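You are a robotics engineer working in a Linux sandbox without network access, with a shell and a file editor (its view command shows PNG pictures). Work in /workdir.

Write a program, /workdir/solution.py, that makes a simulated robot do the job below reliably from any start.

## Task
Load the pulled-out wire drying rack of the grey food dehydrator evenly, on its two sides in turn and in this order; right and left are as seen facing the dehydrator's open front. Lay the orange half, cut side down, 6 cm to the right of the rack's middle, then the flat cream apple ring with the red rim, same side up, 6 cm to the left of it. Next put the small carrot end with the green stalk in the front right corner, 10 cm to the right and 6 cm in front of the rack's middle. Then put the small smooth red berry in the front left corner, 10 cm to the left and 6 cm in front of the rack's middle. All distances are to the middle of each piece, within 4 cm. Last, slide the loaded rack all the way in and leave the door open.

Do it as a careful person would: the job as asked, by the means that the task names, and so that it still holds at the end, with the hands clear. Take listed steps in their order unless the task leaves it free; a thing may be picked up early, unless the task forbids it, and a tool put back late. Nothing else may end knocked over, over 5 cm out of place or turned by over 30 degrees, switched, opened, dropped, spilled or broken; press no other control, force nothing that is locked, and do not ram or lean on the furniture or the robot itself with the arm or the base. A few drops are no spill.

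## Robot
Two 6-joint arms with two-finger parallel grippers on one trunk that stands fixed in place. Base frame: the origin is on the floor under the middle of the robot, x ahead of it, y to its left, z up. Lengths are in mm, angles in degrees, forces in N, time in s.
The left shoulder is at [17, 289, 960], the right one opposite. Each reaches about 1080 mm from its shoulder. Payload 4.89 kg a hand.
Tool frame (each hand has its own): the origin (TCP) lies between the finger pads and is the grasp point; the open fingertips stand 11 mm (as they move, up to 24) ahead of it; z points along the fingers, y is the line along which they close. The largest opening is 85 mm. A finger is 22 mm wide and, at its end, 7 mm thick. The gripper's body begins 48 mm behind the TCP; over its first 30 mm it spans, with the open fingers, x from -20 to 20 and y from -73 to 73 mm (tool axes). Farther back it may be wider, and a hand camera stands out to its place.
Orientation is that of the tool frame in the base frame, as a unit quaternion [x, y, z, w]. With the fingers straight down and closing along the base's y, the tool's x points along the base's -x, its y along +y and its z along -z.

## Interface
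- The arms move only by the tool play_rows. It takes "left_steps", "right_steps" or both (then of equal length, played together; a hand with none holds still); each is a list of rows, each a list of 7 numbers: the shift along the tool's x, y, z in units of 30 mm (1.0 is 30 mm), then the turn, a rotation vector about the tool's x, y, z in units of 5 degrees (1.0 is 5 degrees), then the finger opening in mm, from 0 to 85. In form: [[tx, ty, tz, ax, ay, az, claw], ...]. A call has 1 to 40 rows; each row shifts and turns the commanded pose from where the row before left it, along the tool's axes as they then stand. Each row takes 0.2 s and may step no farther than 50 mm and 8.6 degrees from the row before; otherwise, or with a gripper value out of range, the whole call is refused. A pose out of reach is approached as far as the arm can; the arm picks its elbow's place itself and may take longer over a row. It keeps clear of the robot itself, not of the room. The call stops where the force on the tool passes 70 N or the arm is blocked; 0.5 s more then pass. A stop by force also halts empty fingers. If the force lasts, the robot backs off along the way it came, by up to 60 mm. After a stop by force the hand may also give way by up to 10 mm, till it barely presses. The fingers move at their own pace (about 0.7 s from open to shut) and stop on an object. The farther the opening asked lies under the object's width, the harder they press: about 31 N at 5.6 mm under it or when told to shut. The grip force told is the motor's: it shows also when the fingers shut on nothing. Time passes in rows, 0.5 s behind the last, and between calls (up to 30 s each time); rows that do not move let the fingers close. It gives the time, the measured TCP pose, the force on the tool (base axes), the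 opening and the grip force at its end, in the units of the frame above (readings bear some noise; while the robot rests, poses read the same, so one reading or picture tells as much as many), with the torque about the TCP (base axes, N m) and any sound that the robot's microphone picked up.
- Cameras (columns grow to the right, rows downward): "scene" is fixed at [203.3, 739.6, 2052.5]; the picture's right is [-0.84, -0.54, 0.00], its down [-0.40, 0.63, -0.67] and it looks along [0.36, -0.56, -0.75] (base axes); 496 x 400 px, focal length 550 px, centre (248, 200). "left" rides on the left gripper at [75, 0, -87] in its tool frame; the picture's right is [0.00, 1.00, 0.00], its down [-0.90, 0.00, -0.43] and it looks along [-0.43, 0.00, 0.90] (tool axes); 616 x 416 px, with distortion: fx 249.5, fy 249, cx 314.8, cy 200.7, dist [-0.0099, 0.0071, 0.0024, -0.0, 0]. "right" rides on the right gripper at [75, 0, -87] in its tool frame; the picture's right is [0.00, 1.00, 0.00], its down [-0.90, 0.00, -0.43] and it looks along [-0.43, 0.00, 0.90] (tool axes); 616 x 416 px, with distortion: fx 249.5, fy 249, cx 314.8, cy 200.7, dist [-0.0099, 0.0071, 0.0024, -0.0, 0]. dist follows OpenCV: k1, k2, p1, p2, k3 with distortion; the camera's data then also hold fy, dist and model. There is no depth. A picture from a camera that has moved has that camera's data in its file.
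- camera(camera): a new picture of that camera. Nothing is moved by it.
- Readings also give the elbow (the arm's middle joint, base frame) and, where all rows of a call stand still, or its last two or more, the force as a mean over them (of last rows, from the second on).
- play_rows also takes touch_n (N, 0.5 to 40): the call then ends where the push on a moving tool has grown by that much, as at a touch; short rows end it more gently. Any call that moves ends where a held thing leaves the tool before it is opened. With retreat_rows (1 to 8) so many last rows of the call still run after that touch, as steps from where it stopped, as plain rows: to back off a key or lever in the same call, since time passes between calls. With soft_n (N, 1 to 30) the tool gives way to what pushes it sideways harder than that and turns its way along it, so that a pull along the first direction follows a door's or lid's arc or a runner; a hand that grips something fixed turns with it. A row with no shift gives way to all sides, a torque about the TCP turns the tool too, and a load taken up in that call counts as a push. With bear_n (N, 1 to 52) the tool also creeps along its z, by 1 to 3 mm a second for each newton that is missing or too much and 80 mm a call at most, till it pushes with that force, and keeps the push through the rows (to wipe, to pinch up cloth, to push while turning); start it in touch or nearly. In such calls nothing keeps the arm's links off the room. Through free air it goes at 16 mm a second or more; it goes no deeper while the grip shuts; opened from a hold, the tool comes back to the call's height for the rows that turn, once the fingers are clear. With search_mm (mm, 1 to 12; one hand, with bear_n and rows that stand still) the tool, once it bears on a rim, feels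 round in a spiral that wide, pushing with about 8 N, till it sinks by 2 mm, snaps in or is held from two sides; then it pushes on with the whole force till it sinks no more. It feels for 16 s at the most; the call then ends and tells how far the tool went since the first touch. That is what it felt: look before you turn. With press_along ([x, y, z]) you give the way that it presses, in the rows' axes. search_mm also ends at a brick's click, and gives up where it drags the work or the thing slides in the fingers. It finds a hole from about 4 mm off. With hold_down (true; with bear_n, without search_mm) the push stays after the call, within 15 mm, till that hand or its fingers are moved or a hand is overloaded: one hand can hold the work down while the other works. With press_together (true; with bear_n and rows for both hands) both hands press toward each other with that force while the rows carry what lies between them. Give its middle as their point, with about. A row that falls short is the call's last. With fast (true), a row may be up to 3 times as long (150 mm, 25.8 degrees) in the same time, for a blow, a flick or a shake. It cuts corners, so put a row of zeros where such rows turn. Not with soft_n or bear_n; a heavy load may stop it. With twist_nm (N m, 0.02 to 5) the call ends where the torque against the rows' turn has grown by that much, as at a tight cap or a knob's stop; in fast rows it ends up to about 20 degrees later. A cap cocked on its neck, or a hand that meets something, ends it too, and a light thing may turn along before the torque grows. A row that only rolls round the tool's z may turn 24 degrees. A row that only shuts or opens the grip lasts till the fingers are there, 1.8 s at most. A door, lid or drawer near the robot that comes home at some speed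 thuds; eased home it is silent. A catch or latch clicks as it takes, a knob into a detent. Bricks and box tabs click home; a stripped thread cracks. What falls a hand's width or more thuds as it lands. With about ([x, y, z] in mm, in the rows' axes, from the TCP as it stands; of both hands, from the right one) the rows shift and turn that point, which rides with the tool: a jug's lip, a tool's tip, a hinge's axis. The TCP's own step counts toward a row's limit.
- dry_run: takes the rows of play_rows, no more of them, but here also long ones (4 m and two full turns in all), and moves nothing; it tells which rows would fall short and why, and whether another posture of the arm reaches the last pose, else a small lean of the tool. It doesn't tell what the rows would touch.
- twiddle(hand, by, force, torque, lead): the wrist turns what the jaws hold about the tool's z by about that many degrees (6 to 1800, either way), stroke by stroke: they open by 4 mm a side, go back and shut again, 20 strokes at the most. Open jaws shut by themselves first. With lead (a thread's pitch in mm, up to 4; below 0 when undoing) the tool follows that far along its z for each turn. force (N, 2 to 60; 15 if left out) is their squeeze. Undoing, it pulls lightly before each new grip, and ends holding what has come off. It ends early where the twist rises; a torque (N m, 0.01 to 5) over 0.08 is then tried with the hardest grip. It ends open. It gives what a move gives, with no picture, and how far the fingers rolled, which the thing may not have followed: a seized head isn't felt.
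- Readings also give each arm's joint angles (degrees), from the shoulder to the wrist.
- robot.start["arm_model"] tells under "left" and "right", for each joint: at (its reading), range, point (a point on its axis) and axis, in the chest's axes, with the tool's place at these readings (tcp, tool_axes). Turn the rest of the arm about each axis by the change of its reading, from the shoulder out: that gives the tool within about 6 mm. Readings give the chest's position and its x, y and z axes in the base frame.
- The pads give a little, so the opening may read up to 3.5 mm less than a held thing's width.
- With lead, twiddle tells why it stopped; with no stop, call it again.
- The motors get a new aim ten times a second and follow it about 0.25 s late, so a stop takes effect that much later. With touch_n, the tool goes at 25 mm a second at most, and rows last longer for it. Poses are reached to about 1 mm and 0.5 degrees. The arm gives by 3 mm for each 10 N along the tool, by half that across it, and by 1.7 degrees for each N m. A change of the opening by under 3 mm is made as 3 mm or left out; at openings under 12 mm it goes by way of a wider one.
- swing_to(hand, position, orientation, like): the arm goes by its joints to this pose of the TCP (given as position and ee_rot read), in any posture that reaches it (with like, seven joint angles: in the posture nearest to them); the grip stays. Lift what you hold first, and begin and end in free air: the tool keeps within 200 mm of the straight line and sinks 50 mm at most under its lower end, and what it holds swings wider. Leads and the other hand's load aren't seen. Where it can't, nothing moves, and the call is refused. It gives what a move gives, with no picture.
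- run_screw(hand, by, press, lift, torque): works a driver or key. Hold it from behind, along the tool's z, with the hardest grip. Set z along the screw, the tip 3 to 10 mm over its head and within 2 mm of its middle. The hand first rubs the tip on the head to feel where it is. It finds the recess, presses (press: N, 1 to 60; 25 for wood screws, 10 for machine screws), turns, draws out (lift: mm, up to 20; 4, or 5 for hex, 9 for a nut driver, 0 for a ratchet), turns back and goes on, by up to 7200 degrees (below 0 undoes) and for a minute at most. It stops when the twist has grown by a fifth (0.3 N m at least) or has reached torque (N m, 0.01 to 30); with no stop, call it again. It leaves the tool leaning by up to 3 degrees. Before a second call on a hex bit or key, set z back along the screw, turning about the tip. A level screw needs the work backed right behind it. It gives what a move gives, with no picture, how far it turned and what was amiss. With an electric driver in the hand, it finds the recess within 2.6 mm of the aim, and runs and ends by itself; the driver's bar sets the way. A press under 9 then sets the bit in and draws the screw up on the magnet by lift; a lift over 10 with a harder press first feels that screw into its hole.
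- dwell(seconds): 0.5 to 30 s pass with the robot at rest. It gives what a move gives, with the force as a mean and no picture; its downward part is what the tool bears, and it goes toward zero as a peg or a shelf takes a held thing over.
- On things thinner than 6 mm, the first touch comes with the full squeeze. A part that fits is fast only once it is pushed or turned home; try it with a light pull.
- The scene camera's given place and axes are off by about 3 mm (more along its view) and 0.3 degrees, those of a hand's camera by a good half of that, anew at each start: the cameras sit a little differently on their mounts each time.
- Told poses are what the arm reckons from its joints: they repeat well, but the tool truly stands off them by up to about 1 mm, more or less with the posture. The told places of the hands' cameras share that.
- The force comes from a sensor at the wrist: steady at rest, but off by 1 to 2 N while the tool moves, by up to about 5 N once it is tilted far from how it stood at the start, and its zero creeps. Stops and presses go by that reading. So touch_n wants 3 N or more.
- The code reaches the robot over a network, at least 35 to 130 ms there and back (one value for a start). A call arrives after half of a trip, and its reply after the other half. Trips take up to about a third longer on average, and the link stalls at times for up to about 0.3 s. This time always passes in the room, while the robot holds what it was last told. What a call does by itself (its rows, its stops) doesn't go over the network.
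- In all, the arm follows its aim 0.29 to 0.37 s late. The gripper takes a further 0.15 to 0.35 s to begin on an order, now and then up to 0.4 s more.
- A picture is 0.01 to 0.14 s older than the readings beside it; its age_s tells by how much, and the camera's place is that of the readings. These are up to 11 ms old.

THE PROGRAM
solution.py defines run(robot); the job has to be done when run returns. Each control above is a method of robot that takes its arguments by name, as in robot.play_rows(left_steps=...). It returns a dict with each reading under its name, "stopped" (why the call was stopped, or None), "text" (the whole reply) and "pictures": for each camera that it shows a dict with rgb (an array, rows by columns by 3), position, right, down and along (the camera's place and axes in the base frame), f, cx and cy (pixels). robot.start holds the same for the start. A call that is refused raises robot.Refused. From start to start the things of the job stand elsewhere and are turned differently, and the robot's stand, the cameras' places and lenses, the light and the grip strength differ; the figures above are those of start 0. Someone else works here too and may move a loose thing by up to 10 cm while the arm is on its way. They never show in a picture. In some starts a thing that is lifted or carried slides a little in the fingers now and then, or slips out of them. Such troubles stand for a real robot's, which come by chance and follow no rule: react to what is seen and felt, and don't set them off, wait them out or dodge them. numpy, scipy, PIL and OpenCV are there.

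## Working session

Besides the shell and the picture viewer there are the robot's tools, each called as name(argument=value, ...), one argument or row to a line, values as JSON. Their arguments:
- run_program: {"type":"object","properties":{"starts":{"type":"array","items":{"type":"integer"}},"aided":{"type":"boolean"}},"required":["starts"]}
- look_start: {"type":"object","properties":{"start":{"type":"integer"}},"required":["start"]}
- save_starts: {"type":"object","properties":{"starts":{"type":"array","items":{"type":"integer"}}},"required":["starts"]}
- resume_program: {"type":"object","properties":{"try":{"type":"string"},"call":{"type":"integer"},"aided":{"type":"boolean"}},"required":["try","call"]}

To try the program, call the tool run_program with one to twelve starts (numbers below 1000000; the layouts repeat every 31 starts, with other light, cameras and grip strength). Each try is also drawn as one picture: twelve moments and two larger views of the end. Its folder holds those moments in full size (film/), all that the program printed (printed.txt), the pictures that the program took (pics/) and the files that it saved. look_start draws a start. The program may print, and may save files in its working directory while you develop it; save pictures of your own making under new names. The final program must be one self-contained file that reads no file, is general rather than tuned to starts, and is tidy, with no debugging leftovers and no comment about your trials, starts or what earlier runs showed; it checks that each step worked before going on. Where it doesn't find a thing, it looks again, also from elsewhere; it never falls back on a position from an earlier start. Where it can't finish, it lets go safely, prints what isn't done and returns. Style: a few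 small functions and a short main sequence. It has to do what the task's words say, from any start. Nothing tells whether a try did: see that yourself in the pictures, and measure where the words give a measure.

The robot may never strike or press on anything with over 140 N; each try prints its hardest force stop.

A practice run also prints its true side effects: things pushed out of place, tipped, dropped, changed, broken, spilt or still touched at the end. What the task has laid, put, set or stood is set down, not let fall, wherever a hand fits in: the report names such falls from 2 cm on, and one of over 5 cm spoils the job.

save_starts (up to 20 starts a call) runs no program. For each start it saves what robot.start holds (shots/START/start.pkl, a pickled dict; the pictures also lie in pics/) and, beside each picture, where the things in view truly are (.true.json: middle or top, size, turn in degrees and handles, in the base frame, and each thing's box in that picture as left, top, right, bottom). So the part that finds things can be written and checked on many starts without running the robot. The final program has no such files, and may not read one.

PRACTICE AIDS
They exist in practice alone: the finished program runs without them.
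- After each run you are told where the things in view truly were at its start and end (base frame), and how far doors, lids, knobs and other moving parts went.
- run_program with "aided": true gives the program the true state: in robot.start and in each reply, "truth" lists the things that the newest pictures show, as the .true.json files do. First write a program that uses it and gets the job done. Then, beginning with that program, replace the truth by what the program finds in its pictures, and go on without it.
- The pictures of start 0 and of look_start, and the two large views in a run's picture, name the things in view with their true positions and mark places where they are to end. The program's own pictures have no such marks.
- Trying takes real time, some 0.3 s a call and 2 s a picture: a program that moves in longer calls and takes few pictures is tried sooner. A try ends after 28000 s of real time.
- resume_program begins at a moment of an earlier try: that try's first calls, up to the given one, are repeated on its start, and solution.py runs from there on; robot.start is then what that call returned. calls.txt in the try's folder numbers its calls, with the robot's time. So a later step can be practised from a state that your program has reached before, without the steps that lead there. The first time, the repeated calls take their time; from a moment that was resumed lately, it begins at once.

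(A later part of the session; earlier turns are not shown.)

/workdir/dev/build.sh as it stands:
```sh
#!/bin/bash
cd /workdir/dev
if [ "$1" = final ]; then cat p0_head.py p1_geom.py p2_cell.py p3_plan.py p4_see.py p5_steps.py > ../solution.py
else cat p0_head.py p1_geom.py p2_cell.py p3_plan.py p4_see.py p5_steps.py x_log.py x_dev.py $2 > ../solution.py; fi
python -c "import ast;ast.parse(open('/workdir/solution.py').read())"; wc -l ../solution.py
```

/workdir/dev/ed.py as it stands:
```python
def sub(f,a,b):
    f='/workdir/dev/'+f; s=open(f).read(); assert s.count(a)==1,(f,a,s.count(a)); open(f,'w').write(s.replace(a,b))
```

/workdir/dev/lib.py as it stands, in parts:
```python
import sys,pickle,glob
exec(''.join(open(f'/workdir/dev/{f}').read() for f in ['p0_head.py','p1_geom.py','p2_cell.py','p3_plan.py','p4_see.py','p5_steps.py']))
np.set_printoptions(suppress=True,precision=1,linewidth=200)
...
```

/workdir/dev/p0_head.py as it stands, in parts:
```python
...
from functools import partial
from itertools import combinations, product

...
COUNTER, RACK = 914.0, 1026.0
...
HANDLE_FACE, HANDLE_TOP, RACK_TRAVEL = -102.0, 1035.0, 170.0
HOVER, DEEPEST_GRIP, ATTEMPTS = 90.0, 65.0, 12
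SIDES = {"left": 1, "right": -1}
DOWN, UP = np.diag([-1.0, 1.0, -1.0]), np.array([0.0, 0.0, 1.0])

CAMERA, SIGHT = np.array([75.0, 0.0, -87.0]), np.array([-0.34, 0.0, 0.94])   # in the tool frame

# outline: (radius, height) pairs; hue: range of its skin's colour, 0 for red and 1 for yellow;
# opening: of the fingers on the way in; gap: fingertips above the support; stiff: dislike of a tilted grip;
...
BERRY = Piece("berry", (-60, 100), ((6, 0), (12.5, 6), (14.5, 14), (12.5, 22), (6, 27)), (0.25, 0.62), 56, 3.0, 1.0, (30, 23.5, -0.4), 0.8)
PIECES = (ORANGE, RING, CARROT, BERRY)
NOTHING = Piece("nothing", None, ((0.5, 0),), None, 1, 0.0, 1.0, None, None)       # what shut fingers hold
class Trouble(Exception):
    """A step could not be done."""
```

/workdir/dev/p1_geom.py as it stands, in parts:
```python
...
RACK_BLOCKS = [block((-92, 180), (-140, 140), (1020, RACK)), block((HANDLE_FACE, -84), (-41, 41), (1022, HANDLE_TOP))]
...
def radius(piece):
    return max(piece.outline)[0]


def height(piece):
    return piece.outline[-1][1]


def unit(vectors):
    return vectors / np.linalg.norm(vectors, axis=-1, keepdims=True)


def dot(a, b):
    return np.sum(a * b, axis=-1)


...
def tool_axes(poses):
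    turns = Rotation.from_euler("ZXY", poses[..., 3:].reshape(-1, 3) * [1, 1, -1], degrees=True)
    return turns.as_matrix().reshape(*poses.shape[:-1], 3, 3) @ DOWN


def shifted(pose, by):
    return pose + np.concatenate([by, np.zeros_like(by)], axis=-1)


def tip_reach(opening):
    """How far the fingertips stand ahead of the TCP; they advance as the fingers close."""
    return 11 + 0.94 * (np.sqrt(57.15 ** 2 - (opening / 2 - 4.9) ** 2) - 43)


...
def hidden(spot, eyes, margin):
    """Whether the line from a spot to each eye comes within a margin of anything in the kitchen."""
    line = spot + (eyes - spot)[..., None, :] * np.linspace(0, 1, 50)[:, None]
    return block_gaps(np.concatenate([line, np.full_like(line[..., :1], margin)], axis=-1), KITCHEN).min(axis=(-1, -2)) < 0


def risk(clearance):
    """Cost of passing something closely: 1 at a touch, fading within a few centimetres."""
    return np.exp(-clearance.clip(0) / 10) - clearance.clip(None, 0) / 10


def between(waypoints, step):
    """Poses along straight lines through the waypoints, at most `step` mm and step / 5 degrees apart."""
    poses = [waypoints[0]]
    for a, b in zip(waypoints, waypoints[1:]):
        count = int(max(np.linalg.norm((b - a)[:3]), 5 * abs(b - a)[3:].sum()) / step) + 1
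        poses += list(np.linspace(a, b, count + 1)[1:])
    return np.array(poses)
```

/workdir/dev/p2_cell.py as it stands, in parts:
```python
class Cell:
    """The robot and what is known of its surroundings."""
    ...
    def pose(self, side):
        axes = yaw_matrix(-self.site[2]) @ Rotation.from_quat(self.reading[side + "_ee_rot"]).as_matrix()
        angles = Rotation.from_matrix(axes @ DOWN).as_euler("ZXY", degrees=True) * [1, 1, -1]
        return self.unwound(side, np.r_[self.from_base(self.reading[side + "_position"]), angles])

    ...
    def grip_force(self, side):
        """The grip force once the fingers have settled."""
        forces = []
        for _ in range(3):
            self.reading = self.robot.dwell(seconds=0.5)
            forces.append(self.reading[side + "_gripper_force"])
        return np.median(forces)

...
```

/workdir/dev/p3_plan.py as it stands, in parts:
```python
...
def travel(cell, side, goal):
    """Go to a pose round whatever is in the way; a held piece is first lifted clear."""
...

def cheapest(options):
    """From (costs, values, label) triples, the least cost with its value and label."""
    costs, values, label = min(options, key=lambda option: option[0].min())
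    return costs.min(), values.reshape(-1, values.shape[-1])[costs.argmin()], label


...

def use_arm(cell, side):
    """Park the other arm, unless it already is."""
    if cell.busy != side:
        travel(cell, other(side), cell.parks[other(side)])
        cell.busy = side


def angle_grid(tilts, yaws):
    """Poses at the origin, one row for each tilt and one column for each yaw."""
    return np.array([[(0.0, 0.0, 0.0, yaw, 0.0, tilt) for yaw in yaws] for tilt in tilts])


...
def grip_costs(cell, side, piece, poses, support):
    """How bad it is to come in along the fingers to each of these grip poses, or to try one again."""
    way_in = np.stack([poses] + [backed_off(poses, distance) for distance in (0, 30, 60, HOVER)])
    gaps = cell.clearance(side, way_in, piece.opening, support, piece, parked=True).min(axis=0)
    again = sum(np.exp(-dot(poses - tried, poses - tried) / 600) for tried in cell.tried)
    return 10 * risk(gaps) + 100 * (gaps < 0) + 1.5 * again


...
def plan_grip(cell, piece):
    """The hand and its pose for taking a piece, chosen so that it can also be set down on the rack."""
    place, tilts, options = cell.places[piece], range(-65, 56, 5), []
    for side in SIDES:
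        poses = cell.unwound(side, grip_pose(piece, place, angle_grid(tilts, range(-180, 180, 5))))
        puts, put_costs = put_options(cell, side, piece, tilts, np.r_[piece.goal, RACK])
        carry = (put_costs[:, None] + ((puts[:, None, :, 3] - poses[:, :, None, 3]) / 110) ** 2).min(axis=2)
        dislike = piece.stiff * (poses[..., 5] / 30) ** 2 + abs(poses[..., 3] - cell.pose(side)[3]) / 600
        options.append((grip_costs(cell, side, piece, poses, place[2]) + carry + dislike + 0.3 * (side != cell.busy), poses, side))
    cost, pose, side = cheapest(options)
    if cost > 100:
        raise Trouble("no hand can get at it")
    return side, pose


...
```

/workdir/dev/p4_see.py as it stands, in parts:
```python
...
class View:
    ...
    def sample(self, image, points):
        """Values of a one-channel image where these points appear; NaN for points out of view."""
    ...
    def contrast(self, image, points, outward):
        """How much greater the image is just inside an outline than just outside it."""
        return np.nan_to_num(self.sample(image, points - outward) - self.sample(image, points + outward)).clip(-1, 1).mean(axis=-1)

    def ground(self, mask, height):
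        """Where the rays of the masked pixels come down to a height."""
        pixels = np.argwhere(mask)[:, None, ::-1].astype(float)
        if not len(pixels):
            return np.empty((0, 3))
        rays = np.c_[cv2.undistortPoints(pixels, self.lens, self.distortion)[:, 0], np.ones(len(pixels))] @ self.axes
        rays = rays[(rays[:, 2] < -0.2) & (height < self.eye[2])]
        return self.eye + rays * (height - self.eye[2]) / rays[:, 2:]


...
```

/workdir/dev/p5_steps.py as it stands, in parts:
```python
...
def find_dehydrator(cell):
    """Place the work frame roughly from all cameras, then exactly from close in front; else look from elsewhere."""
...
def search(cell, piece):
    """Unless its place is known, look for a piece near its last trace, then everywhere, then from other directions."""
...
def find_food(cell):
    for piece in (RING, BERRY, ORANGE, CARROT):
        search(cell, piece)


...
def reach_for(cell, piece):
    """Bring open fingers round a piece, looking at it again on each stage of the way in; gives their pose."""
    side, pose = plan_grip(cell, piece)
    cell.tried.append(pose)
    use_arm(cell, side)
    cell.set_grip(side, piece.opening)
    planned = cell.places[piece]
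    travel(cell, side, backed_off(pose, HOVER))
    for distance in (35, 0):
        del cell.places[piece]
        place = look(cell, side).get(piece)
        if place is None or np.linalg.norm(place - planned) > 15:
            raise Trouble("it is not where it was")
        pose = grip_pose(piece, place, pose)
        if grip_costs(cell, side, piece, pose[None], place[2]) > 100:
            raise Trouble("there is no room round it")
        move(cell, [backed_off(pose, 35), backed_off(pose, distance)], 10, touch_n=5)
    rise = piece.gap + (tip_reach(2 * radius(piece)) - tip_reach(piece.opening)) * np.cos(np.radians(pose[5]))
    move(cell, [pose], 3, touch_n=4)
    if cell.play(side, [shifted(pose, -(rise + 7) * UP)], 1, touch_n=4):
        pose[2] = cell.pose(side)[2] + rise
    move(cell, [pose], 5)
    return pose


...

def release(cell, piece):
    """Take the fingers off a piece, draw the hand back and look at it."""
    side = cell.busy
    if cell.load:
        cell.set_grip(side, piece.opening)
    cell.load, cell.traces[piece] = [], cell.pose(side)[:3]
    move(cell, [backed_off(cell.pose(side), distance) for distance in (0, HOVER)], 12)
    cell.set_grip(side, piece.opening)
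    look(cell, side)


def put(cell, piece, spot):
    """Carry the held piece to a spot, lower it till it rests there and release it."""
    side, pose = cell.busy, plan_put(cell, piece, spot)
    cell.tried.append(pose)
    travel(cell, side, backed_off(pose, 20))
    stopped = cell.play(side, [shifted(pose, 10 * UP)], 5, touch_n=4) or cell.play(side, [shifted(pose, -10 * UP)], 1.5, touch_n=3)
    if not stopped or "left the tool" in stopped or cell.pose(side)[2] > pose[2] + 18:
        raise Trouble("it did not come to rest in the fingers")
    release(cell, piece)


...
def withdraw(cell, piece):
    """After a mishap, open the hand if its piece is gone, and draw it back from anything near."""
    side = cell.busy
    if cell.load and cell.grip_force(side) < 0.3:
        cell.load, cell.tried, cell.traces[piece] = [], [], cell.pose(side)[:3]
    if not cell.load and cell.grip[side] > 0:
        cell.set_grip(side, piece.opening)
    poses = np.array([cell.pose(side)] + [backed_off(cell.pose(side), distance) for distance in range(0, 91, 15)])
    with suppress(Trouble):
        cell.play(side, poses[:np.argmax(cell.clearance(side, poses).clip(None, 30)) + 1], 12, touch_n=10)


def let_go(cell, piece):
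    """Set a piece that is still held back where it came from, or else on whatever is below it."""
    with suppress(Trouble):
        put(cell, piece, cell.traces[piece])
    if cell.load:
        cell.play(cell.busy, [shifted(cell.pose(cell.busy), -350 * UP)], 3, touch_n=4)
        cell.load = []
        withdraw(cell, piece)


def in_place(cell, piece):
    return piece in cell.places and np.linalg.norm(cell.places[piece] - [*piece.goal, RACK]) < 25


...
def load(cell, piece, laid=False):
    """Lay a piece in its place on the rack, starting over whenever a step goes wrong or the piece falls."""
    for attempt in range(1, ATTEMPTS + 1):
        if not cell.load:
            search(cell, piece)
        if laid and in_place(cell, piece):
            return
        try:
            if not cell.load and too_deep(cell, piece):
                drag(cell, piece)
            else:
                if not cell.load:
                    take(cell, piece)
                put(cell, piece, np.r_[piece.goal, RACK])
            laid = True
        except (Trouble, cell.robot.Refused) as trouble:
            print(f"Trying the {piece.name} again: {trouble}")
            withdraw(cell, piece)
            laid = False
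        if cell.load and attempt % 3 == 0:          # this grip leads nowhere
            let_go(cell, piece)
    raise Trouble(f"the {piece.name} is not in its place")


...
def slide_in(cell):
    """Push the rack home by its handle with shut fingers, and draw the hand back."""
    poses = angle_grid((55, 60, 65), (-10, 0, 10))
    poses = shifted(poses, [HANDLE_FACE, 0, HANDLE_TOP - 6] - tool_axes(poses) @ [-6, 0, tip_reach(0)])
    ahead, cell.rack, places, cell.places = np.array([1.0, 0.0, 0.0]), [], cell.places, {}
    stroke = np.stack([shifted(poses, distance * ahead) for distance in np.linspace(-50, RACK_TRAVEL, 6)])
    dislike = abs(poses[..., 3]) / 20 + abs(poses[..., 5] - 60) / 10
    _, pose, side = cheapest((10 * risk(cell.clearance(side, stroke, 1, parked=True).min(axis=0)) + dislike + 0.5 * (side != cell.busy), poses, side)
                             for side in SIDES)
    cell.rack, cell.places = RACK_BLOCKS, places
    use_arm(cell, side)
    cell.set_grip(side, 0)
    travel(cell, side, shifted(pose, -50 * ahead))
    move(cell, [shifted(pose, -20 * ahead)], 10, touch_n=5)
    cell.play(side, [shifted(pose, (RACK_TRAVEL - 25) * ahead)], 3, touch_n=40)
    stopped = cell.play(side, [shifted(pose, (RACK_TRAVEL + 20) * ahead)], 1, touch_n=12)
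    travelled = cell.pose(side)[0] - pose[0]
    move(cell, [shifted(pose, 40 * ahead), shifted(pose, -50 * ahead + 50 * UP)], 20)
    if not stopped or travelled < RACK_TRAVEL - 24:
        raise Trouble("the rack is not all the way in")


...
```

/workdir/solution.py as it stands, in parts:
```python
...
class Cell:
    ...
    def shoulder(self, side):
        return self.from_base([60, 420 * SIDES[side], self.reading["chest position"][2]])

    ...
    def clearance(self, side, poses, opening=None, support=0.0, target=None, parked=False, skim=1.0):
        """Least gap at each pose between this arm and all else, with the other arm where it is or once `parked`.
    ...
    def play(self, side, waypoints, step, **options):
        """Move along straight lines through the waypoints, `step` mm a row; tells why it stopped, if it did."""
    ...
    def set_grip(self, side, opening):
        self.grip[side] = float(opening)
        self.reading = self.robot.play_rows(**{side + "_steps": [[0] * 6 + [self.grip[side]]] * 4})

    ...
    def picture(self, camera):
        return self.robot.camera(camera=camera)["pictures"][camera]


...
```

```bash
cd /workdir/dev && python - <<'E'
from ed import sub
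sub('p5_steps.py','''    if not stopped or "left the tool" in stopped or cell.pose(side)[2] > pose[2] + 18:
''','''    if not stopped or cell.pose(side)[2] > pose[2] + 18 or is_empty(cell, side):
''')
sub('p5_steps.py','''    if cell.load and cell.grip_force(side) < 0.3:
''','''    if cell.load and is_empty(cell, side):
''')
sub('p5_steps.py','''def release(cell, piece):
''','''def is_empty(cell, side):
    return "left the tool" in (cell.reading["stopped"] or "") or cell.grip_force(side) < 0.3


def release(cell, piece):
''')
E
grep -h -A3 'put/travel' ../runs/050_start19/log.txt | cut -c1-170 | tail -12; grep -h -A8 'left the tool' ../runs/054_start64/log.txt | cut -c1-200
```

```text
 129.5 cpu  14 play load/put l [ -10.    61.9 1045.4   40.1    0.1   15.3] F [0.3, 0.4, 1.1] grip 66.3 67.2 1.4 stopped in row 11 (left hand): TOUCH
 131.5 cpu  14 set_ load/put l [ -10.    61.9 1045.4   40.1    0.1   15.3] F [0.4, 0.5, 0.2] grip 85.0 84.7 0.2 
--
 181.0 cpu  22 play put/travel r [ -60.1 -100.1 1085.9   30.3    0.3   -0.2] F [0.1, -0.2, -0.1] grip 25.599999999999998 27.6 6.6 
 182.8 cpu  22 play load/put r [ -60.  -100.2 1061.2   30.1   -0.1    0.1] F [-0.3, 0.3, 0.2] grip 25.599999999999998 27.6 7.0 
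 185.4 cpu  22 play load/put r [ -60.  -100.2 1051.    29.7   -0.1    0.1] F [0.1, -0.2, 0.5] grip 25.599999999999998 27.6 6.9 stopped in row 10 (right hand): TOUCH
 187.4 cpu  22 set_ load/put r [ -60.  -100.2 1051.    29.7   -0.1    0.1] F [-0.2, -0.1, 0.3] grip 56.0 55.9 0.1 
--
 255.1 cpu  26 play put/travel l [ -61.1   99.6 1086.1  -50.4   -0.    -0.1] F [0.5, -0.1, -0.1] grip 28.400000000000006 28.3 0.3 
 256.9 cpu  26 play load/put l [ -60.2  100.3 1062.7  -49.9   -0.    -0.1] F [1.2, -0.2, -0.5] grip 28.400000000000006 28.3 0.7 
 260.0 cpu  26 play load/put l [ -60.   100.2 1049.7  -49.9   -0.    -0.1] F [1.1, -0.3, 0.4] grip 28.400000000000006 28.3 0.1 stopped in row 13 (left hand): TOUCH
 262.2 cpu  26 set_ load/put l [ -60.   100.3 1049.7  -49.9   -0.    -0.1] F [0.5, -0.1, -0.4] grip 56.0 56.4 0.0 
 122.3 cpu  14 play put/travel l [  14.4  313.4 1107.8  -73.8    0.3   12.2] F [-0.2, 0.7, -0.6] grip 65.6 65.5 0.0 stopped in row 10 (left hand): the held thing left the tool; the commanded pose is n
Trying the apple ring again: stopped in row 10 (left hand): the held thing left the tool; the commanded pose is now the measured one
 125.5 cpu  14 grip load/withdr l [  14.2  313.4 1107.8  -73.9    0.4   12.2] F [-0.4, 0.6, -0.2] grip 65.6 65.5 0.1 
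 127.8 cpu  14 set_ load/withdr l [  14.2  313.3 1107.8  -73.9    0.4   12.2] F [-0.4, 0.6, -0.1] grip 85.0 85.1 0.0 
 128.8 cpu  14 play load/withdr l [  14.2  313.3 1107.8  -73.9    0.4   12.2] F [-0.2, 0.6, -0.3] grip 85.0 85.1 0.2 
 132.2 cpu  14 play aim_came/travel l [-120.2  429.8 1258.    -0.1    0.1   10. ] F [-0.1, -0.8, -0.2] grip 85.0 85.1 0.1 
       picture 13 left look/search/load/run
          seen apple ring[ -1.2 305.6 914. ] berry[-23.4 551.5 914. ]
 134.9 cpu  15 set_ take/reach_ l [-120.2  429.8 1258.1   -0.1    0.1   10. ] F [-0.4, -0.1, -0.1] grip 85.0 85.1 0.0 
 137.9 cpu  15 play reach_fo/travel l [ -13.4  322.6 1034.4  -55.     0.1   15. ] F [-0.5, 0.8, 0.6] grip 85.0 85.1 0.0 
--
 184.3 cpu  15 set_ load/take l [  0.9 304.1 933.3 -55.3   0.1  15. ] F [-0.8, 0.1, 1.6] grip 63.499999999999986 64.8 1.9 stopped in row 4 (left hand): the held thing left the tool; the commanded pose
 187.5 cpu  15 grip load/take l [  0.9 304.1 933.3 -55.3   0.1  15. ] F [-0.4, 0.3, 1.1] grip 63.499999999999986 64.8 2.3 
 196.2 cpu  18 play put/travel l [ -13.7   60.7 1078.2  -29.9    0.1   14.9] F [-0.6, 0.7, 0.4] grip 63.499999999999986 64.4 2.0 
 197.9 cpu  18 play load/put l [  -9.9   58.4 1055.8  -29.9    0.2   14.8] F [-0.5, 0.7, 0.6] grip 63.499999999999986 64.4 1.9 
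 200.7 cpu  18 play load/put l [ -10.1   58.7 1044.8  -29.8    0.1   15.3] F [-0.4, 0.5, 1.3] grip 63.499999999999986 64.4 1.6 stopped in row 11 (left hand): TOUCH
 202.8 cpu  18 set_ put/releas l [ -10.1   58.6 1044.8  -29.8    0.1   15.3] F [-0.2, 0.3, 0.9] grip 85.0 85.1 0.1 
 205.6 cpu  18 play release/move l [ -30.2   70.9 1145.3  -29.8    0.1   15.3] F [-0.7, 0.7, -0.1] grip 85.0 85.1 0.1 
 207.1 cpu  18 set_ put/releas l [ -30.3   70.6 1145.5  -29.8    0.1   15.3] F [-0.6, 0.4, 0.0] grip 85.0 85.1 0.2 
       picture 16 left look/release/put/load
```

```bash
cd /workdir/dev && python - <<'E'
from ed import sub
sub('p5_steps.py','''def is_empty(cell, side):
    return "left the tool" in (cell.reading["stopped"] or "") or cell.grip_force(side) < 0.3
''','''def is_empty(cell, side):
    return cell.grip_force(side) < 0.25
''')
E
cat > x_fb.py <<'E'

_fit2=fit_site; _c=[0]
def fit_site(*a):
    out=_fit2(*a); _c[0]+=1
    return (0.1,out[1]) if _c[0] in (1,3) else out
def run(robot):
    cell=Cell(robot); find_dehydrator(cell); print('Found',cell.site); find_food(cell); print(cell.places.values())
E
./build.sh dev x_fb.py
```

```text
912 ../solution.py
```

run_program(
  starts=[11,17,29],
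  aided=true,
)

```text
start 11: the program ran to its end; ended at 48 s after 32 calls; force stops 0; side effects: none; picture: runs/055_start11/film.png
truly, at the start (base frame, mm): dehydrator middle rack top [800.0, 60.0, 1026.0], turned -90.0 degrees; apple ring middle [778.0, 514.0, 917.0], turned -168.0 degrees; carrot end middle [817.0, -269.0, 924.0], turned -15.0 degrees; frozen strawberry middle [781.0, 318.0, 927.0], turned -111.0 degrees; dehydrator middle tray middle [818.0, 60.0, 1024.0], slid to 170.0 (shut 0.0, open 170.0); dehydrator door middle [702.0, 283.0, 1041.0], turned to 115.0 degrees (shut 0.0, open 115.0)
truly, at the end (base frame, mm): orange half middle [1016.0, -200.0, 932.0], turned -90.0 degrees; dehydrator middle rack top [800.0, 60.0, 1026.0], turned -90.0 degrees; apple ring middle [778.0, 514.0, 917.0], turned -168.0 degrees; carrot end middle [817.0, -269.0, 924.0], turned -15.0 degrees; frozen strawberry middle [781.0, 318.0, 927.0], turned -111.0 degrees; dehydrator middle tray middle [818.0, 60.0, 1024.0], slid to 170.0 (shut 0.0, open 170.0); dehydrator dial middle [842.0, -50.0, 1196.0], turned to 0.0 degrees (shut 0.0, open 180.0); dehydrator top tray middle [988.0, 60.0, 1094.0], slid to 0.0 (shut 0.0, open 170.0); food dehydrator middle [1006.0, 60.0, 1071.0], turned -90.0 degrees
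truly, parts that move: dehydrator middle tray slides from 0 (shut) to 170 (open) mm: 170 at the start, 170 to 170 on the way, 170 at the end; dehydrator door turns from 0 (shut) to 115 (open) degrees: 115 at the start, 115 to 115 on the way, 115 at the end; dehydrator dial turns from 0 (shut) to 180 (open) degrees: 0 at the start, 0 to 0 on the way, 0 at the end; egg cooker lid turns from 0 (shut) to 100 (open) degrees: -0 at the start, -0 to -0 on the way, -0 at the end; egg cooker button slides from 0 (shut) to 3 (open) mm: -0 at the start, -0 to -0 on the way, -0 at the end; dehydrator top tray slides from 0 (shut) to 170 (open) mm: 0 at the start, 0 to 0 on the way, 0 at the end
re 2 left find_dehydrator/run/<module>/_run_code
       picture 3 right find_dehydrator/run/<module>/_run_code
Site 0.46 [805.5  62.2   1.1]
   6.3 cpu   5 play run/find_d l [-383.6  166.3 1314.3   -1.    -0.1   14.9] F [0.0, -1.2, -0.1] grip 85.0 85.3 0.0 
   7.9 cpu   5 play run/find_d r [-435.8 -648.2 1340.5   -1.1   -0.1   14.9] F [0.6, -0.2, -0.8] grip 85.0 85.3 0.0 
       picture 4 scene find_dehydrator/run/<module>/_run_code
       picture 5 left find_dehydrator/run/<module>/_run_code
       picture 6 right find_dehydrator/run/<module>/_run_code
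Site 0.54 [804.6  61.5   0.7]
  16.1 cpu   9 play use_arm/travel l [-450.6  643.3 1281.2   43.6    0.1    0. ] F [0.4, -1.3, -0.8] grip 85.0 85.3 0.1 
  20.7 cpu   9 play aim_came/travel r [-195.4  -70.8 1339.2   20.1   -0.    19.9] F [0.3, 0.0, -0.7] grip 85.0 85.3 0.0 
       picture 7 right find_dehydrator/run/<module>/_run_code
Site 0.58 [800.3  58.7  -0.2]
       picture 8 scene find_dehydrator/run/<module>/_run_code
       picture 9 left find_dehydrator/run/<module>/_run_code
       picture 10 right find_dehydrator/run/<module>/_run_code
Site 0.61 [805.4  56.7   1.3]
  29.9 cpu  13 play use_arm/travel r [-406.5 -651.3 1277.5  -29.     0.4    0. ] F [0.1, 0.0, 0.1] grip 85.0 85.3 0.1 
  34.6 cpu  13 play aim_came/travel l [-194.8   71.  1337.2  -20.     0.2   19.7] F [0.2, -1.4, 0.6] grip 85.0 85.3 0.0 
       picture 11 left find_dehydrator/run/<module>/_run_code
Site 0.59 [799.6  59.8  -0.1]
Found [799.6  59.8  -0.1]
  37.3 cpu  13 play aim_came/travel l [-189.7  189.7 1256.8   -0.1   -0.1   10.3] F [0.9, -1.5, 0.5] grip 85.0 85.3 0.2 
       picture 12 left look/search/find_food/run
          seen carrot end[  15.4 -328.4  914. ] apple ring[-23.8 455.2 914. ]
  40.3 cpu  14 play aim_came/travel l [-120.4  430.7 1257.2    0.2   -0.4    9.9] F [1.0, -1.4, 0.0] grip 85.0 85.3 0.1 
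       picture 13 left look/search/find_food/run
          seen berry[-21.6 258.1 914. ] apple ring[-23.4 454.1 914. ]
  44.0 cpu  14 play use_arm/travel l [-442.9  650.9 1281.    42.4    0.1    0.1] F [0.3, -1.3, -0.9] grip 85.0 85.3 0.1 
  48.0 cpu  14 play aim_came/travel r [-101.3 -268.8 1258.3    0.2    0.1   10. ] F [0.2, 0.3, -0.2] grip 85.0 85.3 0.0 
       picture 14 right look/search/find_food/run
          seen orange half[ 214.3 -260.8  914. ] carrot end[  18.  -330.4  914. ]
dict_values([array([  18. , -330.4,  914. ]), array([-23.4, 454.1, 914. ]), array([-21.6, 258.1, 914. ]), array([ 214.3, -260.8,  914. ])])

start 17: the program ran to its end; ended at 39 s after 30 calls; force stops 0; side effects: none; picture: runs/055_start17/film.png
truly, at the start (base frame, mm): dehydrator middle rack top [700.0, 60.0, 1026.0], turned -90.0 degrees; apple ring middle [873.0, 440.0, 917.0], turned -90.0 degrees; carrot end middle [738.0, -260.0, 924.0], turned -28.0 degrees; frozen strawberry middle [568.0, 555.0, 927.0], turned 165.0 degrees; dehydrator middle tray middle [718.0, 60.0, 1024.0], slid to 170.0 (shut 0.0, open 170.0); dehydrator door middle [602.0, 283.0, 1041.0], turned to 115.0 degrees (shut 0.0, open 115.0)
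truly, at the end (base frame, mm): orange half middle [923.0, -200.0, 932.0], turned -90.0 degrees; dehydrator middle rack top [700.0, 60.0, 1026.0], turned -90.0 degrees; apple ring middle [873.0, 440.0, 917.0], turned -90.0 degrees; carrot end middle [738.0, -260.0, 924.0], turned -28.0 degrees; frozen strawberry middle [568.0, 555.0, 927.0], turned 165.0 degrees; dehydrator middle tray middle [718.0, 60.0, 1024.0], slid to 170.0 (shut 0.0, open 170.0); dehydrator dial middle [742.0, -50.0, 1196.0], turned to 0.0 degrees (shut 0.0, open 180.0); dehydrator top tray middle [888.0, 60.0, 1094.0], slid to 0.0 (shut 0.0, open 170.0); food dehydrator middle [906.0, 60.0, 1071.0], turned -90.0 degrees
truly, parts that move: dehydrator middle tray slides from 0 (shut) to 170 (open) mm: 170 at the start, 170 to 170 on the way, 170 at the end; dehydrator door turns from 0 (shut) to 115 (open) degrees: 115 at the start, 115 to 115 on the way, 115 at the end; dehydrator dial turns from 0 (shut) to 180 (open) degrees: 0 at the start, 0 to 0 on the way, 0 at the end; dehydrator top tray slides from 0 (shut) to 170 (open) mm: 0 at the start, 0 to 0 on the way, 0 at the end; egg cooker lid turns from 0 (shut) to 100 (open) degrees: -0 at the start, -0 to -0 on the way, -0 at the end; egg cooker button slides from 0 (shut) to 3 (open) mm: -0 at the start, -0 to -0 on the way, -0 at the end
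       picture 1 scene find_dehydrator/run/<module>/_run_code
       picture 2 left find_dehydrator/run/<module>/_run_code
       picture 3 right find_dehydrator/run/<module>/_run_code
Site 0.51 [700.9  54.3   0.3]
   6.1 cpu   5 play run/find_d l [-295.7  194.8 1320.6   -0.3    0.    14.9] F [0.9, 1.1, -1.2] grip 85.0 85.1 0.1 
   7.7 cpu   5 play run/find_d r [-308.8 -631.6 1326.8   -0.4   -0.3   14.9] F [0.0, 0.6, 0.6] grip 85.0 85.1 0.1 
       picture 4 scene find_dehydrator/run/<module>/_run_code
       picture 5 left find_dehydrator/run/<module>/_run_code
       picture 6 right find_dehydrator/run/<module>/_run_code
Site 0.60 [702.4  54.7   0.5]
  14.7 cpu   9 play use_arm/travel r [-281.7 -631.4 1279.9  -24.     0.2    0.1] F [0.1, 0.6, 0.9] grip 85.0 85.1 0.1 
  17.8 cpu   9 play aim_came/travel l [-195.2  -70.7 1338.    19.8   -0.    19.8] F [0.8, 1.6, -0.7] grip 85.0 85.1 0.1 
       picture 7 left find_dehydrator/run/<module>/_run_code
Site 0.58 [698.8  57.9   0.1]
       picture 8 scene find_dehydrator/run/<module>/_run_code
       picture 9 left find_dehydrator/run/<module>/_run_code
       picture 10 right find_dehydrator/run/<module>/_run_code
Site 0.66 [703.9  51.8   0.5]
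  25.5 cpu  13 play aim_came/travel l [-141.1   51.3 1369.7  -19.9    0.    10.2] F [-0.1, 0.4, -0.6] grip 85.0 85.1 0.0 
       picture 11 left find_dehydrator/run/<module>/_run_code
Site 0.61 [699.1  59.4   0.4]
Found [699.1  59.4   0.4]
  28.6 cpu  13 play aim_came/travel l [-190.4  190.7 1256.9    0.1    0.1   10.1] F [1.2, 0.6, -0.1] grip 85.0 85.1 0.1 
       picture 12 left look/search/find_food/run
          seen carrot end[  34.  -316.5  914. ] berry[-129.8  490.5  914. ]
  31.7 cpu  14 play aim_came/travel l [-120.6  429.7 1257.7    0.1    0.1   10.1] F [0.7, 0.8, -0.5] grip 85.0 85.1 0.1 
       picture 13 left look/search/find_food/run
          seen berry[-127.9  494.2  914. ] apple ring[176.  377.3 914. ]
  34.6 cpu  14 play use_arm/travel l [-292.3  572.3 1280.3   29.9   -0.2   -0.3] F [0.2, 0.5, -0.1] grip 85.0 85.1 0.1 
  38.5 cpu  14 play aim_came/travel r [-100.3 -269.5 1258.    -0.     0.2    9.9] F [-0.5, 1.0, 0.4] grip 85.0 85.1 0.1 
       picture 14 right look/search/find_food/run
          seen orange half[ 217.7 -259.9  914. ] carrot end[  35.5 -319.1  914. ]
dict_values([array([  35.5, -319.1,  914. ]), array([-127.9,  494.2,  914. ]), array([176. , 377.3, 914. ]), array([ 217.7, -259.9,  914. ])])

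start 29: the program ran to its end; ended at 36 s after 27 calls; force stops 0; side effects: none; picture: runs/055_start29/film.png
truly, at the start (base frame, mm): orange half middle [903.0, -100.0, 932.0], turned -90.0 degrees; dehydrator middle rack top [700.0, 160.0, 1026.0], turned -90.0 degrees; apple ring middle [706.0, 547.0, 917.0], turned -104.0 degrees; carrot end middle [727.0, -178.0, 924.0], turned 54.0 degrees; frozen strawberry middle [671.0, 771.0, 927.0], turned -97.0 degrees; dehydrator middle tray middle [718.0, 160.0, 1024.0], slid to 170.0 (shut 0.0, open 170.0); dehydrator door middle [602.0, 383.0, 1041.0], turned to 115.0 degrees (shut 0.0, open 115.0); dehydrator dial middle [742.0, 50.0, 1196.0], turned to 0.0 degrees (shut 0.0, open 180.0)
truly, at the end (base frame, mm): orange half middle [903.0, -100.0, 932.0], turned -90.0 degrees; dehydrator middle rack top [700.0, 160.0, 1026.0], turned -90.0 degrees; apple ring middle [706.0, 547.0, 917.0], turned -104.0 degrees; carrot end middle [727.0, -178.0, 924.0], turned 54.0 degrees; frozen strawberry middle [671.0, 771.0, 927.0], turned -97.0 degrees; dehydrator middle tray middle [718.0, 160.0, 1024.0], slid to 170.0 (shut 0.0, open 170.0); dehydrator dial middle [742.0, 50.0, 1196.0], turned to 0.0 degrees (shut 0.0, open 180.0); dehydrator top tray middle [888.0, 160.0, 1094.0], slid to 0.0 (shut 0.0, open 170.0); dehydrator door middle [602.0, 383.0, 1041.0], turned to 115.0 degrees (shut 0.0, open 115.0); food dehydrator middle [906.0, 160.0, 1071.0], turned -90.0 degrees
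truly, parts that move: dehydrator middle tray slides from 0 (shut) to 170 (open) mm: 170 at the start, 170 to 170 on the way, 170 at the end; dehydrator door turns from 0 (shut) to 115 (open) degrees: 115 at the start, 115 to 115 on the way, 115 at the end; dehydrator dial turns from 0 (shut) to 180 (open) degrees: 0 at the start, 0 to 0 on the way, 0 at the end; dehydrator top tray slides from 0 (shut) to 170 (open) mm: 0 at the start, 0 to 0 on the way, 0 at the end
       picture 1 scene find_dehydrator/run/<module>/_run_code
       picture 2 left find_dehydrator/run/<module>/_run_code
       picture 3 right find_dehydrator/run/<module>/_run_code
Site 0.40 [697.2 161.6  -0.3]
   6.3 cpu   5 play run/find_d l [-200.1  238.7 1283.1    0.3   -0.1   15.1] F [-0.4, 0.9, -0.1] grip 85.0 85.1 0.0 
   7.9 cpu   5 play run/find_d r [-280.  -690.8 1235.4    0.2   -0.2   15.1] F [-1.0, 0.3, -0.5] grip 85.0 85.1 0.1 
       picture 4 scene find_dehydrator/run/<module>/_run_code
       picture 5 left find_dehydrator/run/<module>/_run_code
       picture 6 right find_dehydrator/run/<module>/_run_code
Site 0.50 [696.8 161.   -0.4]
  14.8 cpu   9 play use_arm/travel r [-250.7 -704.3 1280.2  -17.3    0.1   -0.1] F [-0.3, -0.1, 0.0] grip 85.0 85.1 0.1 
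  18.1 cpu   9 play aim_came/travel l [-140.5  -51.4 1368.9   20.     0.1   10. ] F [-0.5, 0.5, -0.2] grip 85.0 85.1 0.1 
       picture 7 left find_dehydrator/run/<module>/_run_code
Site 0.57 [702.8 157.1   0.1]
       picture 8 scene find_dehydrator/run/<module>/_run_code
       picture 9 left find_dehydrator/run/<module>/_run_code
       picture 10 right find_dehydrator/run/<module>/_run_code
Site 0.48 [701.  154.7   0.1]
  25.4 cpu  13 play aim_came/travel l [-141.6   51.5 1369.4  -20.1   -0.1   10.3] F [-0.2, 0.1, 0.1] grip 85.0 85.1 0.0 
       picture 11 left find_dehydrator/run/<module>/_run_code
Site 0.57 [701.4 155.5  -0.2]
Found [701.4 155.5  -0.2]
  28.5 cpu  13 play aim_came/travel l [-190.9  190.2 1258.     0.1   -0.2   10. ] F [-0.1, 0.3, -0.1] grip 85.0 85.1 0.0 
       picture 12 left look/search/find_food/run
          seen berry[-34.6 611.1 914. ] carrot end[  26.5 -339.2  914. ] apple ring[  5.2 389.4 914. ]
  32.1 cpu  13 play use_arm/travel l [-323.2  509.  1281.9   37.7    0.5    0. ] F [-0.5, -0.5, 0.2] grip 85.0 85.1 0.1 
  36.0 cpu  13 play aim_came/travel r [-100.2 -269.5 1258.3    0.1    0.1    9.9] F [-1.1, -0.2, -0.1] grip 85.0 85.1 0.1 
       picture 13 right look/search/find_food/run
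          seen orange half[ 199.2 -253.3  914. ] carrot end[  26.3 -332.5  914. ]
dict_values([array([-34.6, 611.1, 914. ]), array([  26.3, -332.5,  914. ]), array([  5.2, 389.4, 914. ]), array([ 199.2, -253.3,  914. ])])
```

```bash
cd /workdir/dev && cp -r . ../tmp/dev_bak6 && ./build.sh final && cd .. && python - <<'E'
import ast,re
s=open('solution.py').read(); t=ast.parse(s)
names=set()
for n in ast.walk(t):
    if isinstance(n,(ast.FunctionDef,ast.ClassDef)): names.add(n.name)
    if isinstance(n,ast.Name) and isinstance(n.ctx,ast.Store): names.add(n.id)
    if isinstance(n,ast.alias): names.add((n.asname or n.name).split('.')[0])
    if isinstance(n,ast.arg): names.add(n.arg)
for k in sorted(names):
    if len(re.findall(r'\b'+re.escape(k)+r'\b',s))<2: print('once:',k)
print('max line',max(map(len,s.split('\n'))), 'lines>130:',sum(len(l)>130 for l in s.split('\n')))
print([l.strip() for l in s.split('\n') if 'print(' in l or 'open(' in l or 'truth' in l])
# shadowing of module names by locals
top={n.name for n in t.body if isinstance(n,(ast.FunctionDef,ast.ClassDef))}
for f in ast.walk(t):
    if isinstance(f,ast.FunctionDef):
        loc={n.id for n in ast.walk(f) if isinstance(n,ast.Name) and isinstance(n.ctx,ast.Store)}|{a.arg for a in f.args.args}
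        if loc&top: print('shadow',f.name,loc&top)
E
python -m pyflakes solution.py 2>&1 | head
```

```text
862 ../solution.py
once: run
max line 149 lines>130: 13
['print(f"Trying the {piece.name} again: {trouble}")', 'print(f"Stopped: {trouble}. Not done: {\', \'.join(list(steps)[done:])}.")']
shadow ground {'height'}
python3.13: No module named pyflakes
```

```bash
cd /workdir/dev && grep -nE '^.{129,}$' p0_head.py p1_geom.py p2_cell.py p3_plan.py p4_see.py p5_steps.py
```

```text
p0_head.py:19:LOOKOUTS = np.array([(50, -270, COUNTER), (-30, 0, RACK), (30, 430, COUNTER), (-40, 190, COUNTER), (250, -270, COUNTER), (0, 800, COUNTER)])
p0_head.py:31:ORANGE = Piece("orange half", (0, -60), ((36, 0), (34.5, 10), (30, 20), (22, 28.5), (10, 34.6)), (0.5, 1), 85, 1.0, 1.0, (67.4, 51, -3.1), 5.0)
p0_head.py:34:BERRY = Piece("berry", (-60, 100), ((6, 0), (12.5, 6), (14.5, 14), (12.5, 22), (6, 27)), (0.25, 0.62), 56, 3.0, 1.0, (30, 23.5, -0.4), 0.8)
p3_plan.py:102:    dislike = 3 * hidden(spot + 30 * UP, poses[..., :3] + axes @ CAMERA, 15) + abs(poses[..., 3] - yaw) / 60 + abs(poses[..., 5] - 10) / 30
p3_plan.py:104:        (10 * risk(cell.clearance(side, poses, parked=True) / 2) + dislike + abs(cell.shoulder(side)[1] - spot[1]) / 1000, poses, side)
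p3_plan.py:148:        options.append((grip_costs(cell, side, piece, poses, place[2]) + carry + dislike + 0.3 * (side != cell.busy), poses, side))
p3_plan.py:168:        options.append((costs + (poses[..., 5] / 45) ** 2 + abs(poses[..., 3] - cell.pose(side)[3]) / 600 + 0.3 * (side != cell.busy), poses, side))
p4_see.py:10:        self.lens = np.array([[picture["f"], 0, picture["cx"]], [0, picture.get("fy", picture["f"]), picture["cy"]], [0, 0, 1.0]])
p4_see.py:33:        return np.nan_to_num(self.sample(image, points - outward) - self.sample(image, points + outward)).clip(-1, 1).mean(axis=-1)
p4_see.py:67:    *[((x, y, 930), (x, y, 1155), (-0.36 * way, 0.17 * way, 0)) for x, y, way in ((-238, 292, 1), (-223, 285, -1), (34, 165, 1))])
p4_see.py:101:    outward = unit(np.cos(turn) * side + np.sin(turn) * unit(np.cross(side, sight)) - radius(piece) * sight / dot(sight, sight)[..., None])
p4_see.py:124:        return view.contrast(redness, points, outward * np.maximum(3, np.linalg.norm(points - view.eye, axis=-1, keepdims=True) / 150))
p4_see.py:145:        if piece not in found and all(np.linalg.norm(np.cross(place + UP * height(rival) / 2 - view.eye, sight)) > 0.9 * radius(rival)
p5_steps.py:113:    stopped = cell.play(side, [shifted(pose, 10 * UP)], 5, touch_n=4) or cell.play(side, [shifted(pose, -10 * UP)], 1.5, touch_n=3)
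p5_steps.py:214:    _, pose, side = cheapest((10 * risk(cell.clearance(side, stroke, 1, parked=True).min(axis=0)) + dislike + 0.5 * (side != cell.busy), poses, side)
```

```bash
cd /workdir/dev && python - <<'E'
from ed import sub
sub('p0_head.py','''LOOKOUTS = np.array([(50, -270, COUNTER), (-30, 0, RACK), (30, 430, COUNTER), (-40, 190, COUNTER), (250, -270, COUNTER), (0, 800, COUNTER)])
''','''LOOKOUTS = np.array([(50, -270, COUNTER), (-30, 0, RACK), (30, 430, COUNTER),
                     (-40, 190, COUNTER), (250, -270, COUNTER), (0, 800, COUNTER)])
''')
s=open('p0_head.py').read()
a=s.index('# outline: (radius'); b=s.index('PIECES = ')
s=s[:a]+'''# goal: x, y on the rack; outline: (radius, height) pairs; hue: range of its skin's colour, 0 for red and 1 for yellow;
# opening: of the fingers on the way in; gap: fingertips above the support; stiff: dislike of a tilted grip;
# closings: range of the openings tried for the grip; squeeze: grip force that is enough (N)
Piece = namedtuple("Piece", "name goal outline hue opening gap stiff closings squeeze")
ORANGE = Piece("orange half", goal=(0, -60), outline=((36, 0), (34.5, 10), (30, 20), (22, 28.5), (10, 34.6)),
               hue=(0.5, 1), opening=85, gap=1.0, stiff=1.0, closings=(67.4, 51, -3.1), squeeze=5.0)
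RING = Piece("apple ring", goal=(0, 60), outline=((33.3, 0), (33.3, 6)),
             hue=(-1, 0.42), opening=85, gap=0.5, stiff=2.0, closings=(67, 58, -0.7), squeeze=1.5)
CARROT = Piece("carrot end", goal=(-60, -100), outline=((14, 0), (13, 14), (4, 20)),
               hue=(0.25, 0.7), opening=56, gap=2.0, stiff=1.0, closings=(28.7, 19, -3.1), squeeze=3.0)
BERRY = Piece("berry", goal=(-60, 100), outline=((6, 0), (12.5, 6), (14.5, 14), (12.5, 22), (6, 27)),
              hue=(0.25, 0.62), opening=56, gap=3.0, stiff=1.0, closings=(30, 23.5, -0.4), squeeze=0.8)
'''+s[b:]
open('p0_head.py','w').write(s)
sub('p3_plan.py','''    dislike = 3 * hidden(spot + 30 * UP, poses[..., :3] + axes @ CAMERA, 15) + abs(poses[..., 3] - yaw) / 60 + abs(poses[..., 5] - 10) / 30
    _, pose, side = cheapest(
        (10 * risk(cell.clearance(side, poses, parked=True) / 2) + dislike + abs(cell.shoulder(side)[1] - spot[1]) / 1000, poses, side)
        for side in SIDES)
''','''    dislike = abs(poses[..., 3] - yaw) / 60 + abs(poses[..., 5] - 10) / 30
    dislike += 3 * hidden(spot + 30 * UP, poses[..., :3] + axes @ CAMERA, 15)
    side, pose = cheapest((side, poses, 10 * risk(cell.clearance(side, poses, parked=True) / 2) + dislike
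                           + abs(cell.shoulder(side)[1] - spot[1]) / 1000) for side in SIDES)
''')
sub('p3_plan.py','''def cheapest(options):
    """From (costs, values, label) triples, the least cost with its value and label."""
    costs, values, label = min(options, key=lambda option: option[0].min())
    return costs.min(), values.reshape(-1, values.shape[-1])[costs.argmin()], label
''','''def cheapest(options, limit=np.inf):
    """From (hand, poses, costs) triples, the hand and the pose with the least cost."""
    side, poses, costs = min(options, key=lambda option: option[2].min())
    if costs.min() > limit:
        raise Trouble("no hand can get at it")
    return side, poses.reshape(-1, 6)[costs.argmin()]
''')
sub('p3_plan.py','''        dislike = piece.stiff * (poses[..., 5] / 30) ** 2 + abs(poses[..., 3] - cell.pose(side)[3]) / 600
        options.append((grip_costs(cell, side, piece, poses, place[2]) + carry + dislike + 0.3 * (side != cell.busy), poses, side))
    cost, pose, side = cheapest(options)
    if cost > 100:
        raise Trouble("no hand can get at it")
    return side, pose
''','''        dislike = piece.stiff * (poses[..., 5] / 30) ** 2 + change_costs(cell, side, poses)
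        options.append((side, poses, grip_costs(cell, side, piece, poses, place[2]) + carry + dislike))
    return cheapest(options, BLOCKED)
''')
sub('p3_plan.py','''        options.append((costs + (poses[..., 5] / 45) ** 2 + abs(poses[..., 3] - cell.pose(side)[3]) / 600 + 0.3 * (side != cell.busy), poses, side))
    cost, pose, side = cheapest(options)
    if cost > 100:
        raise Trouble("no hand can get at it")
    return side, pose
''','''        options.append((side, poses, costs + (poses[..., 5] / 45) ** 2 + change_costs(cell, side, poses)))
    return cheapest(options, BLOCKED)


def plan_push(cell):
    """The hand and its pose for pushing the rack's handle with shut fingertips."""
    poses = angle_grid((55, 60, 65), (-10, 0, 10))
    poses = shifted(poses, [HANDLE_FACE, 0, HANDLE_TOP - 6] - tool_axes(poses) @ [-6, 0, tip_reach(0)])
    stroke = np.stack([shifted(poses, distance * INWARD) for distance in np.linspace(-50, RACK_TRAVEL, 6)])
    dislike = abs(poses[..., 3]) / 20 + abs(poses[..., 5] - 60) / 10
    cell.rack, places, cell.places = [], cell.places, {}        # the rack and its food move along with the hand
    gaps = {side: cell.clearance(side, stroke, 1, parked=True).min(axis=0) for side in SIDES}
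    cell.rack, cell.places = RACK_BLOCKS, places
    return cheapest((side, poses, 10 * risk(gaps[side]) + dislike + 0.5 * (side != cell.busy)) for side in SIDES)
''')
sub('p3_plan.py','''    return 10 * risk(gaps) + 100 * (gaps < 0) + 1.5 * again
''','''    return 10 * risk(gaps) + BLOCKED * (gaps < 0) + 1.5 * again


def change_costs(cell, side, poses):
    """A slight dislike of turning the hand far and of changing hands."""
    return abs(poses[..., 3] - cell.pose(side)[3]) / 600 + 0.3 * (side != cell.busy)
''')
sub('p0_head.py','''HOVER, DEEPEST_GRIP, ATTEMPTS = 90.0, 65.0, 12
SIDES = {"left": 1, "right": -1}
DOWN, UP = np.diag([-1.0, 1.0, -1.0]), np.array([0.0, 0.0, 1.0])

''','''HOVER, DEEPEST_GRIP, ATTEMPTS = 90.0, 65.0, 12
BLOCKED = 100                                       # cost of a pose at which the arm would hit something
SIDES = {"left": 1, "right": -1}
DOWN, UP, INWARD = np.diag([-1.0, 1.0, -1.0]), np.array([0.0, 0.0, 1.0]), np.array([1.0, 0.0, 0.0])
''')
sub('p5_steps.py','pose[None], place[2]) > 100:','pose[None], place[2]) > BLOCKED:')
s=open('p5_steps.py').read()
a=s.index('    poses = angle_grid((55, 60, 65)'); b=s.index('    use_arm(cell, side)\n    cell.set_grip(side, 0)\n    travel(cell, side, shifted(pose, -50')
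s=s[:a]+'    side, pose = plan_push(cell)\n'+s[b:]
s=s.replace('* ahead','* INWARD')
open('p5_steps.py','w').write(s)
sub('p5_steps.py','''    stopped = cell.play(side, [shifted(pose, 10 * UP)], 5, touch_n=4) or cell.play(side, [shifted(pose, -10 * UP)], 1.5, touch_n=3)
''','''    stopped = (cell.play(side, [shifted(pose, 10 * UP)], 5, touch_n=4)
               or cell.play(side, [shifted(pose, -10 * UP)], 1.5, touch_n=3))
''')
sub('p5_steps.py','''    for attempt in range(1, ATTEMPTS + 1):
        if not cell.load:
            search(cell, piece)
        if laid and in_place(cell, piece):
            return
''','''    for attempt in count(1):
        if not cell.load:
            search(cell, piece)
        if laid and in_place(cell, piece):
            return
        if attempt > ATTEMPTS:
            raise Trouble(f"the {piece.name} is not in its place")
''')
sub('p5_steps.py','''            let_go(cell, piece)
    raise Trouble(f"the {piece.name} is not in its place")
''','''            let_go(cell, piece)
''')
sub('p0_head.py','import combinations, product','import combinations, count, product')
sub('p1_geom.py','''        count = int(max(np.linalg.norm((b - a)[:3]), 5 * abs(b - a)[3:].sum()) / step) + 1
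        poses += list(np.linspace(a, b, count + 1)[1:])''','''        parts = int(max(np.linalg.norm((b - a)[:3]), 5 * abs(b - a)[3:].sum()) / step) + 1
        poses += list(np.linspace(a, b, parts + 1)[1:])''')
sub('p4_see.py','''        self.lens = np.array([[picture["f"], 0, picture["cx"]], [0, picture.get("fy", picture["f"]), picture["cy"]], [0, 0, 1.0]])
''','''        fx, fy = picture["f"], picture.get("fy", picture["f"])
        self.lens = np.array([[fx, 0, picture["cx"]], [0, fy, picture["cy"]], [0, 0, 1.0]])
''')
sub('p4_see.py','''        return np.nan_to_num(self.sample(image, points - outward) - self.sample(image, points + outward)).clip(-1, 1).mean(axis=-1)
''','''        steps = self.sample(image, points - outward) - self.sample(image, points + outward)
        return np.nan_to_num(steps).clip(-1, 1).mean(axis=-1)
''')
sub('p4_see.py','''(-0.36 * way, 0.17 * way, 0)) for x, y, way''','''(-0.36 * way, 0.17 * way, 0))
      for x, y, way''')
sub('p4_see.py','''    outward = unit(np.cos(turn) * side + np.sin(turn) * unit(np.cross(side, sight)) - radius(piece) * sight / dot(sight, sight)[..., None])
''','''    across = np.cos(turn) * side + np.sin(turn) * unit(np.cross(side, sight))
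    outward = unit(across - radius(piece) * sight / dot(sight, sight)[..., None])
''')
sub('p4_see.py','''        return view.contrast(redness, points, outward * np.maximum(3, np.linalg.norm(points - view.eye, axis=-1, keepdims=True) / 150))
''','''        distance = np.linalg.norm(points - view.eye, axis=-1, keepdims=True)
        return view.contrast(redness, points, outward * np.maximum(3, distance / 150))
''')
sub('p4_see.py','''        if piece not in found and all(np.linalg.norm(np.cross(place + UP * height(rival) / 2 - view.eye, sight)) > 0.9 * radius(rival)
                                      for rival, place in found.items()):
''','''        claimed = any(np.linalg.norm(np.cross(place + UP * height(rival) / 2 - view.eye, sight)) <= 0.9 * radius(rival)
                      for rival, place in found.items())
        if piece not in found and not claimed:
''')
sub('p4_see.py','''    def ground(self, mask, height):
        """Where the rays of the masked pixels come down to a height."""''','''    def ground(self, mask, level):
        """Where the rays of the masked pixels come down to a level."""''')
sub('p4_see.py','(height < self.eye[2])]\n        return self.eye + rays * (height - self.eye[2])','(level < self.eye[2])]\n        return self.eye + rays * (level - self.eye[2])')
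E
grep -n "cheapest\|ahead" p3_plan.py p5_steps.py; ./build.sh final; sed -n '/^def slide_in/,$p' ../solution.py; grep -c . ../solution.py; awk 'length>130' ../solution.py
```

```text
p3_plan.py:68:def cheapest(options, limit=np.inf):
p3_plan.py:106:    side, pose = cheapest((side, poses, 10 * risk(cell.clearance(side, poses, parked=True) / 2) + dislike
p3_plan.py:156:    return cheapest(options, BLOCKED)
p3_plan.py:173:    return cheapest(options, BLOCKED)
p3_plan.py:185:    return cheapest((side, poses, 10 * risk(gaps[side]) + dislike + 0.5 * (side != cell.busy)) for side in SIDES)
881 ../solution.py
def slide_in(cell):
    """Push the rack home by its handle with shut fingers, and draw the hand back."""
    side, pose = plan_push(cell)
    use_arm(cell, side)
    cell.set_grip(side, 0)
    travel(cell, side, shifted(pose, -50 * INWARD))
    move(cell, [shifted(pose, -20 * INWARD)], 10, touch_n=5)
    cell.play(side, [shifted(pose, (RACK_TRAVEL - 25) * INWARD)], 3, touch_n=40)
    stopped = cell.play(side, [shifted(pose, (RACK_TRAVEL + 20) * INWARD)], 1, touch_n=12)
    travelled = cell.pose(side)[0] - pose[0]
    move(cell, [shifted(pose, 40 * INWARD), shifted(pose, -50 * INWARD + 50 * UP)], 20)
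    if not stopped or travelled < RACK_TRAVEL - 24:
        raise Trouble("the rack is not all the way in")


def run(robot):
    cell = Cell(robot)
    steps = {"find the dehydrator": find_dehydrator, "find the food": find_food,
             **{f"lay the {piece.name}": partial(load, piece=piece) for piece in PIECES},
             "check the loaded rack": check_rack, "slide the rack in": slide_in}
    for done, step in enumerate(steps.values()):
        try:
            step(cell)
        except (Trouble, robot.Refused) as trouble:
            print(f"Stopped: {trouble}. Not done: {', '.join(list(steps)[done:])}.")
            return
703
```

```bash
cd /workdir/dev && ./build.sh dev
```

```text
924 ../solution.py
```

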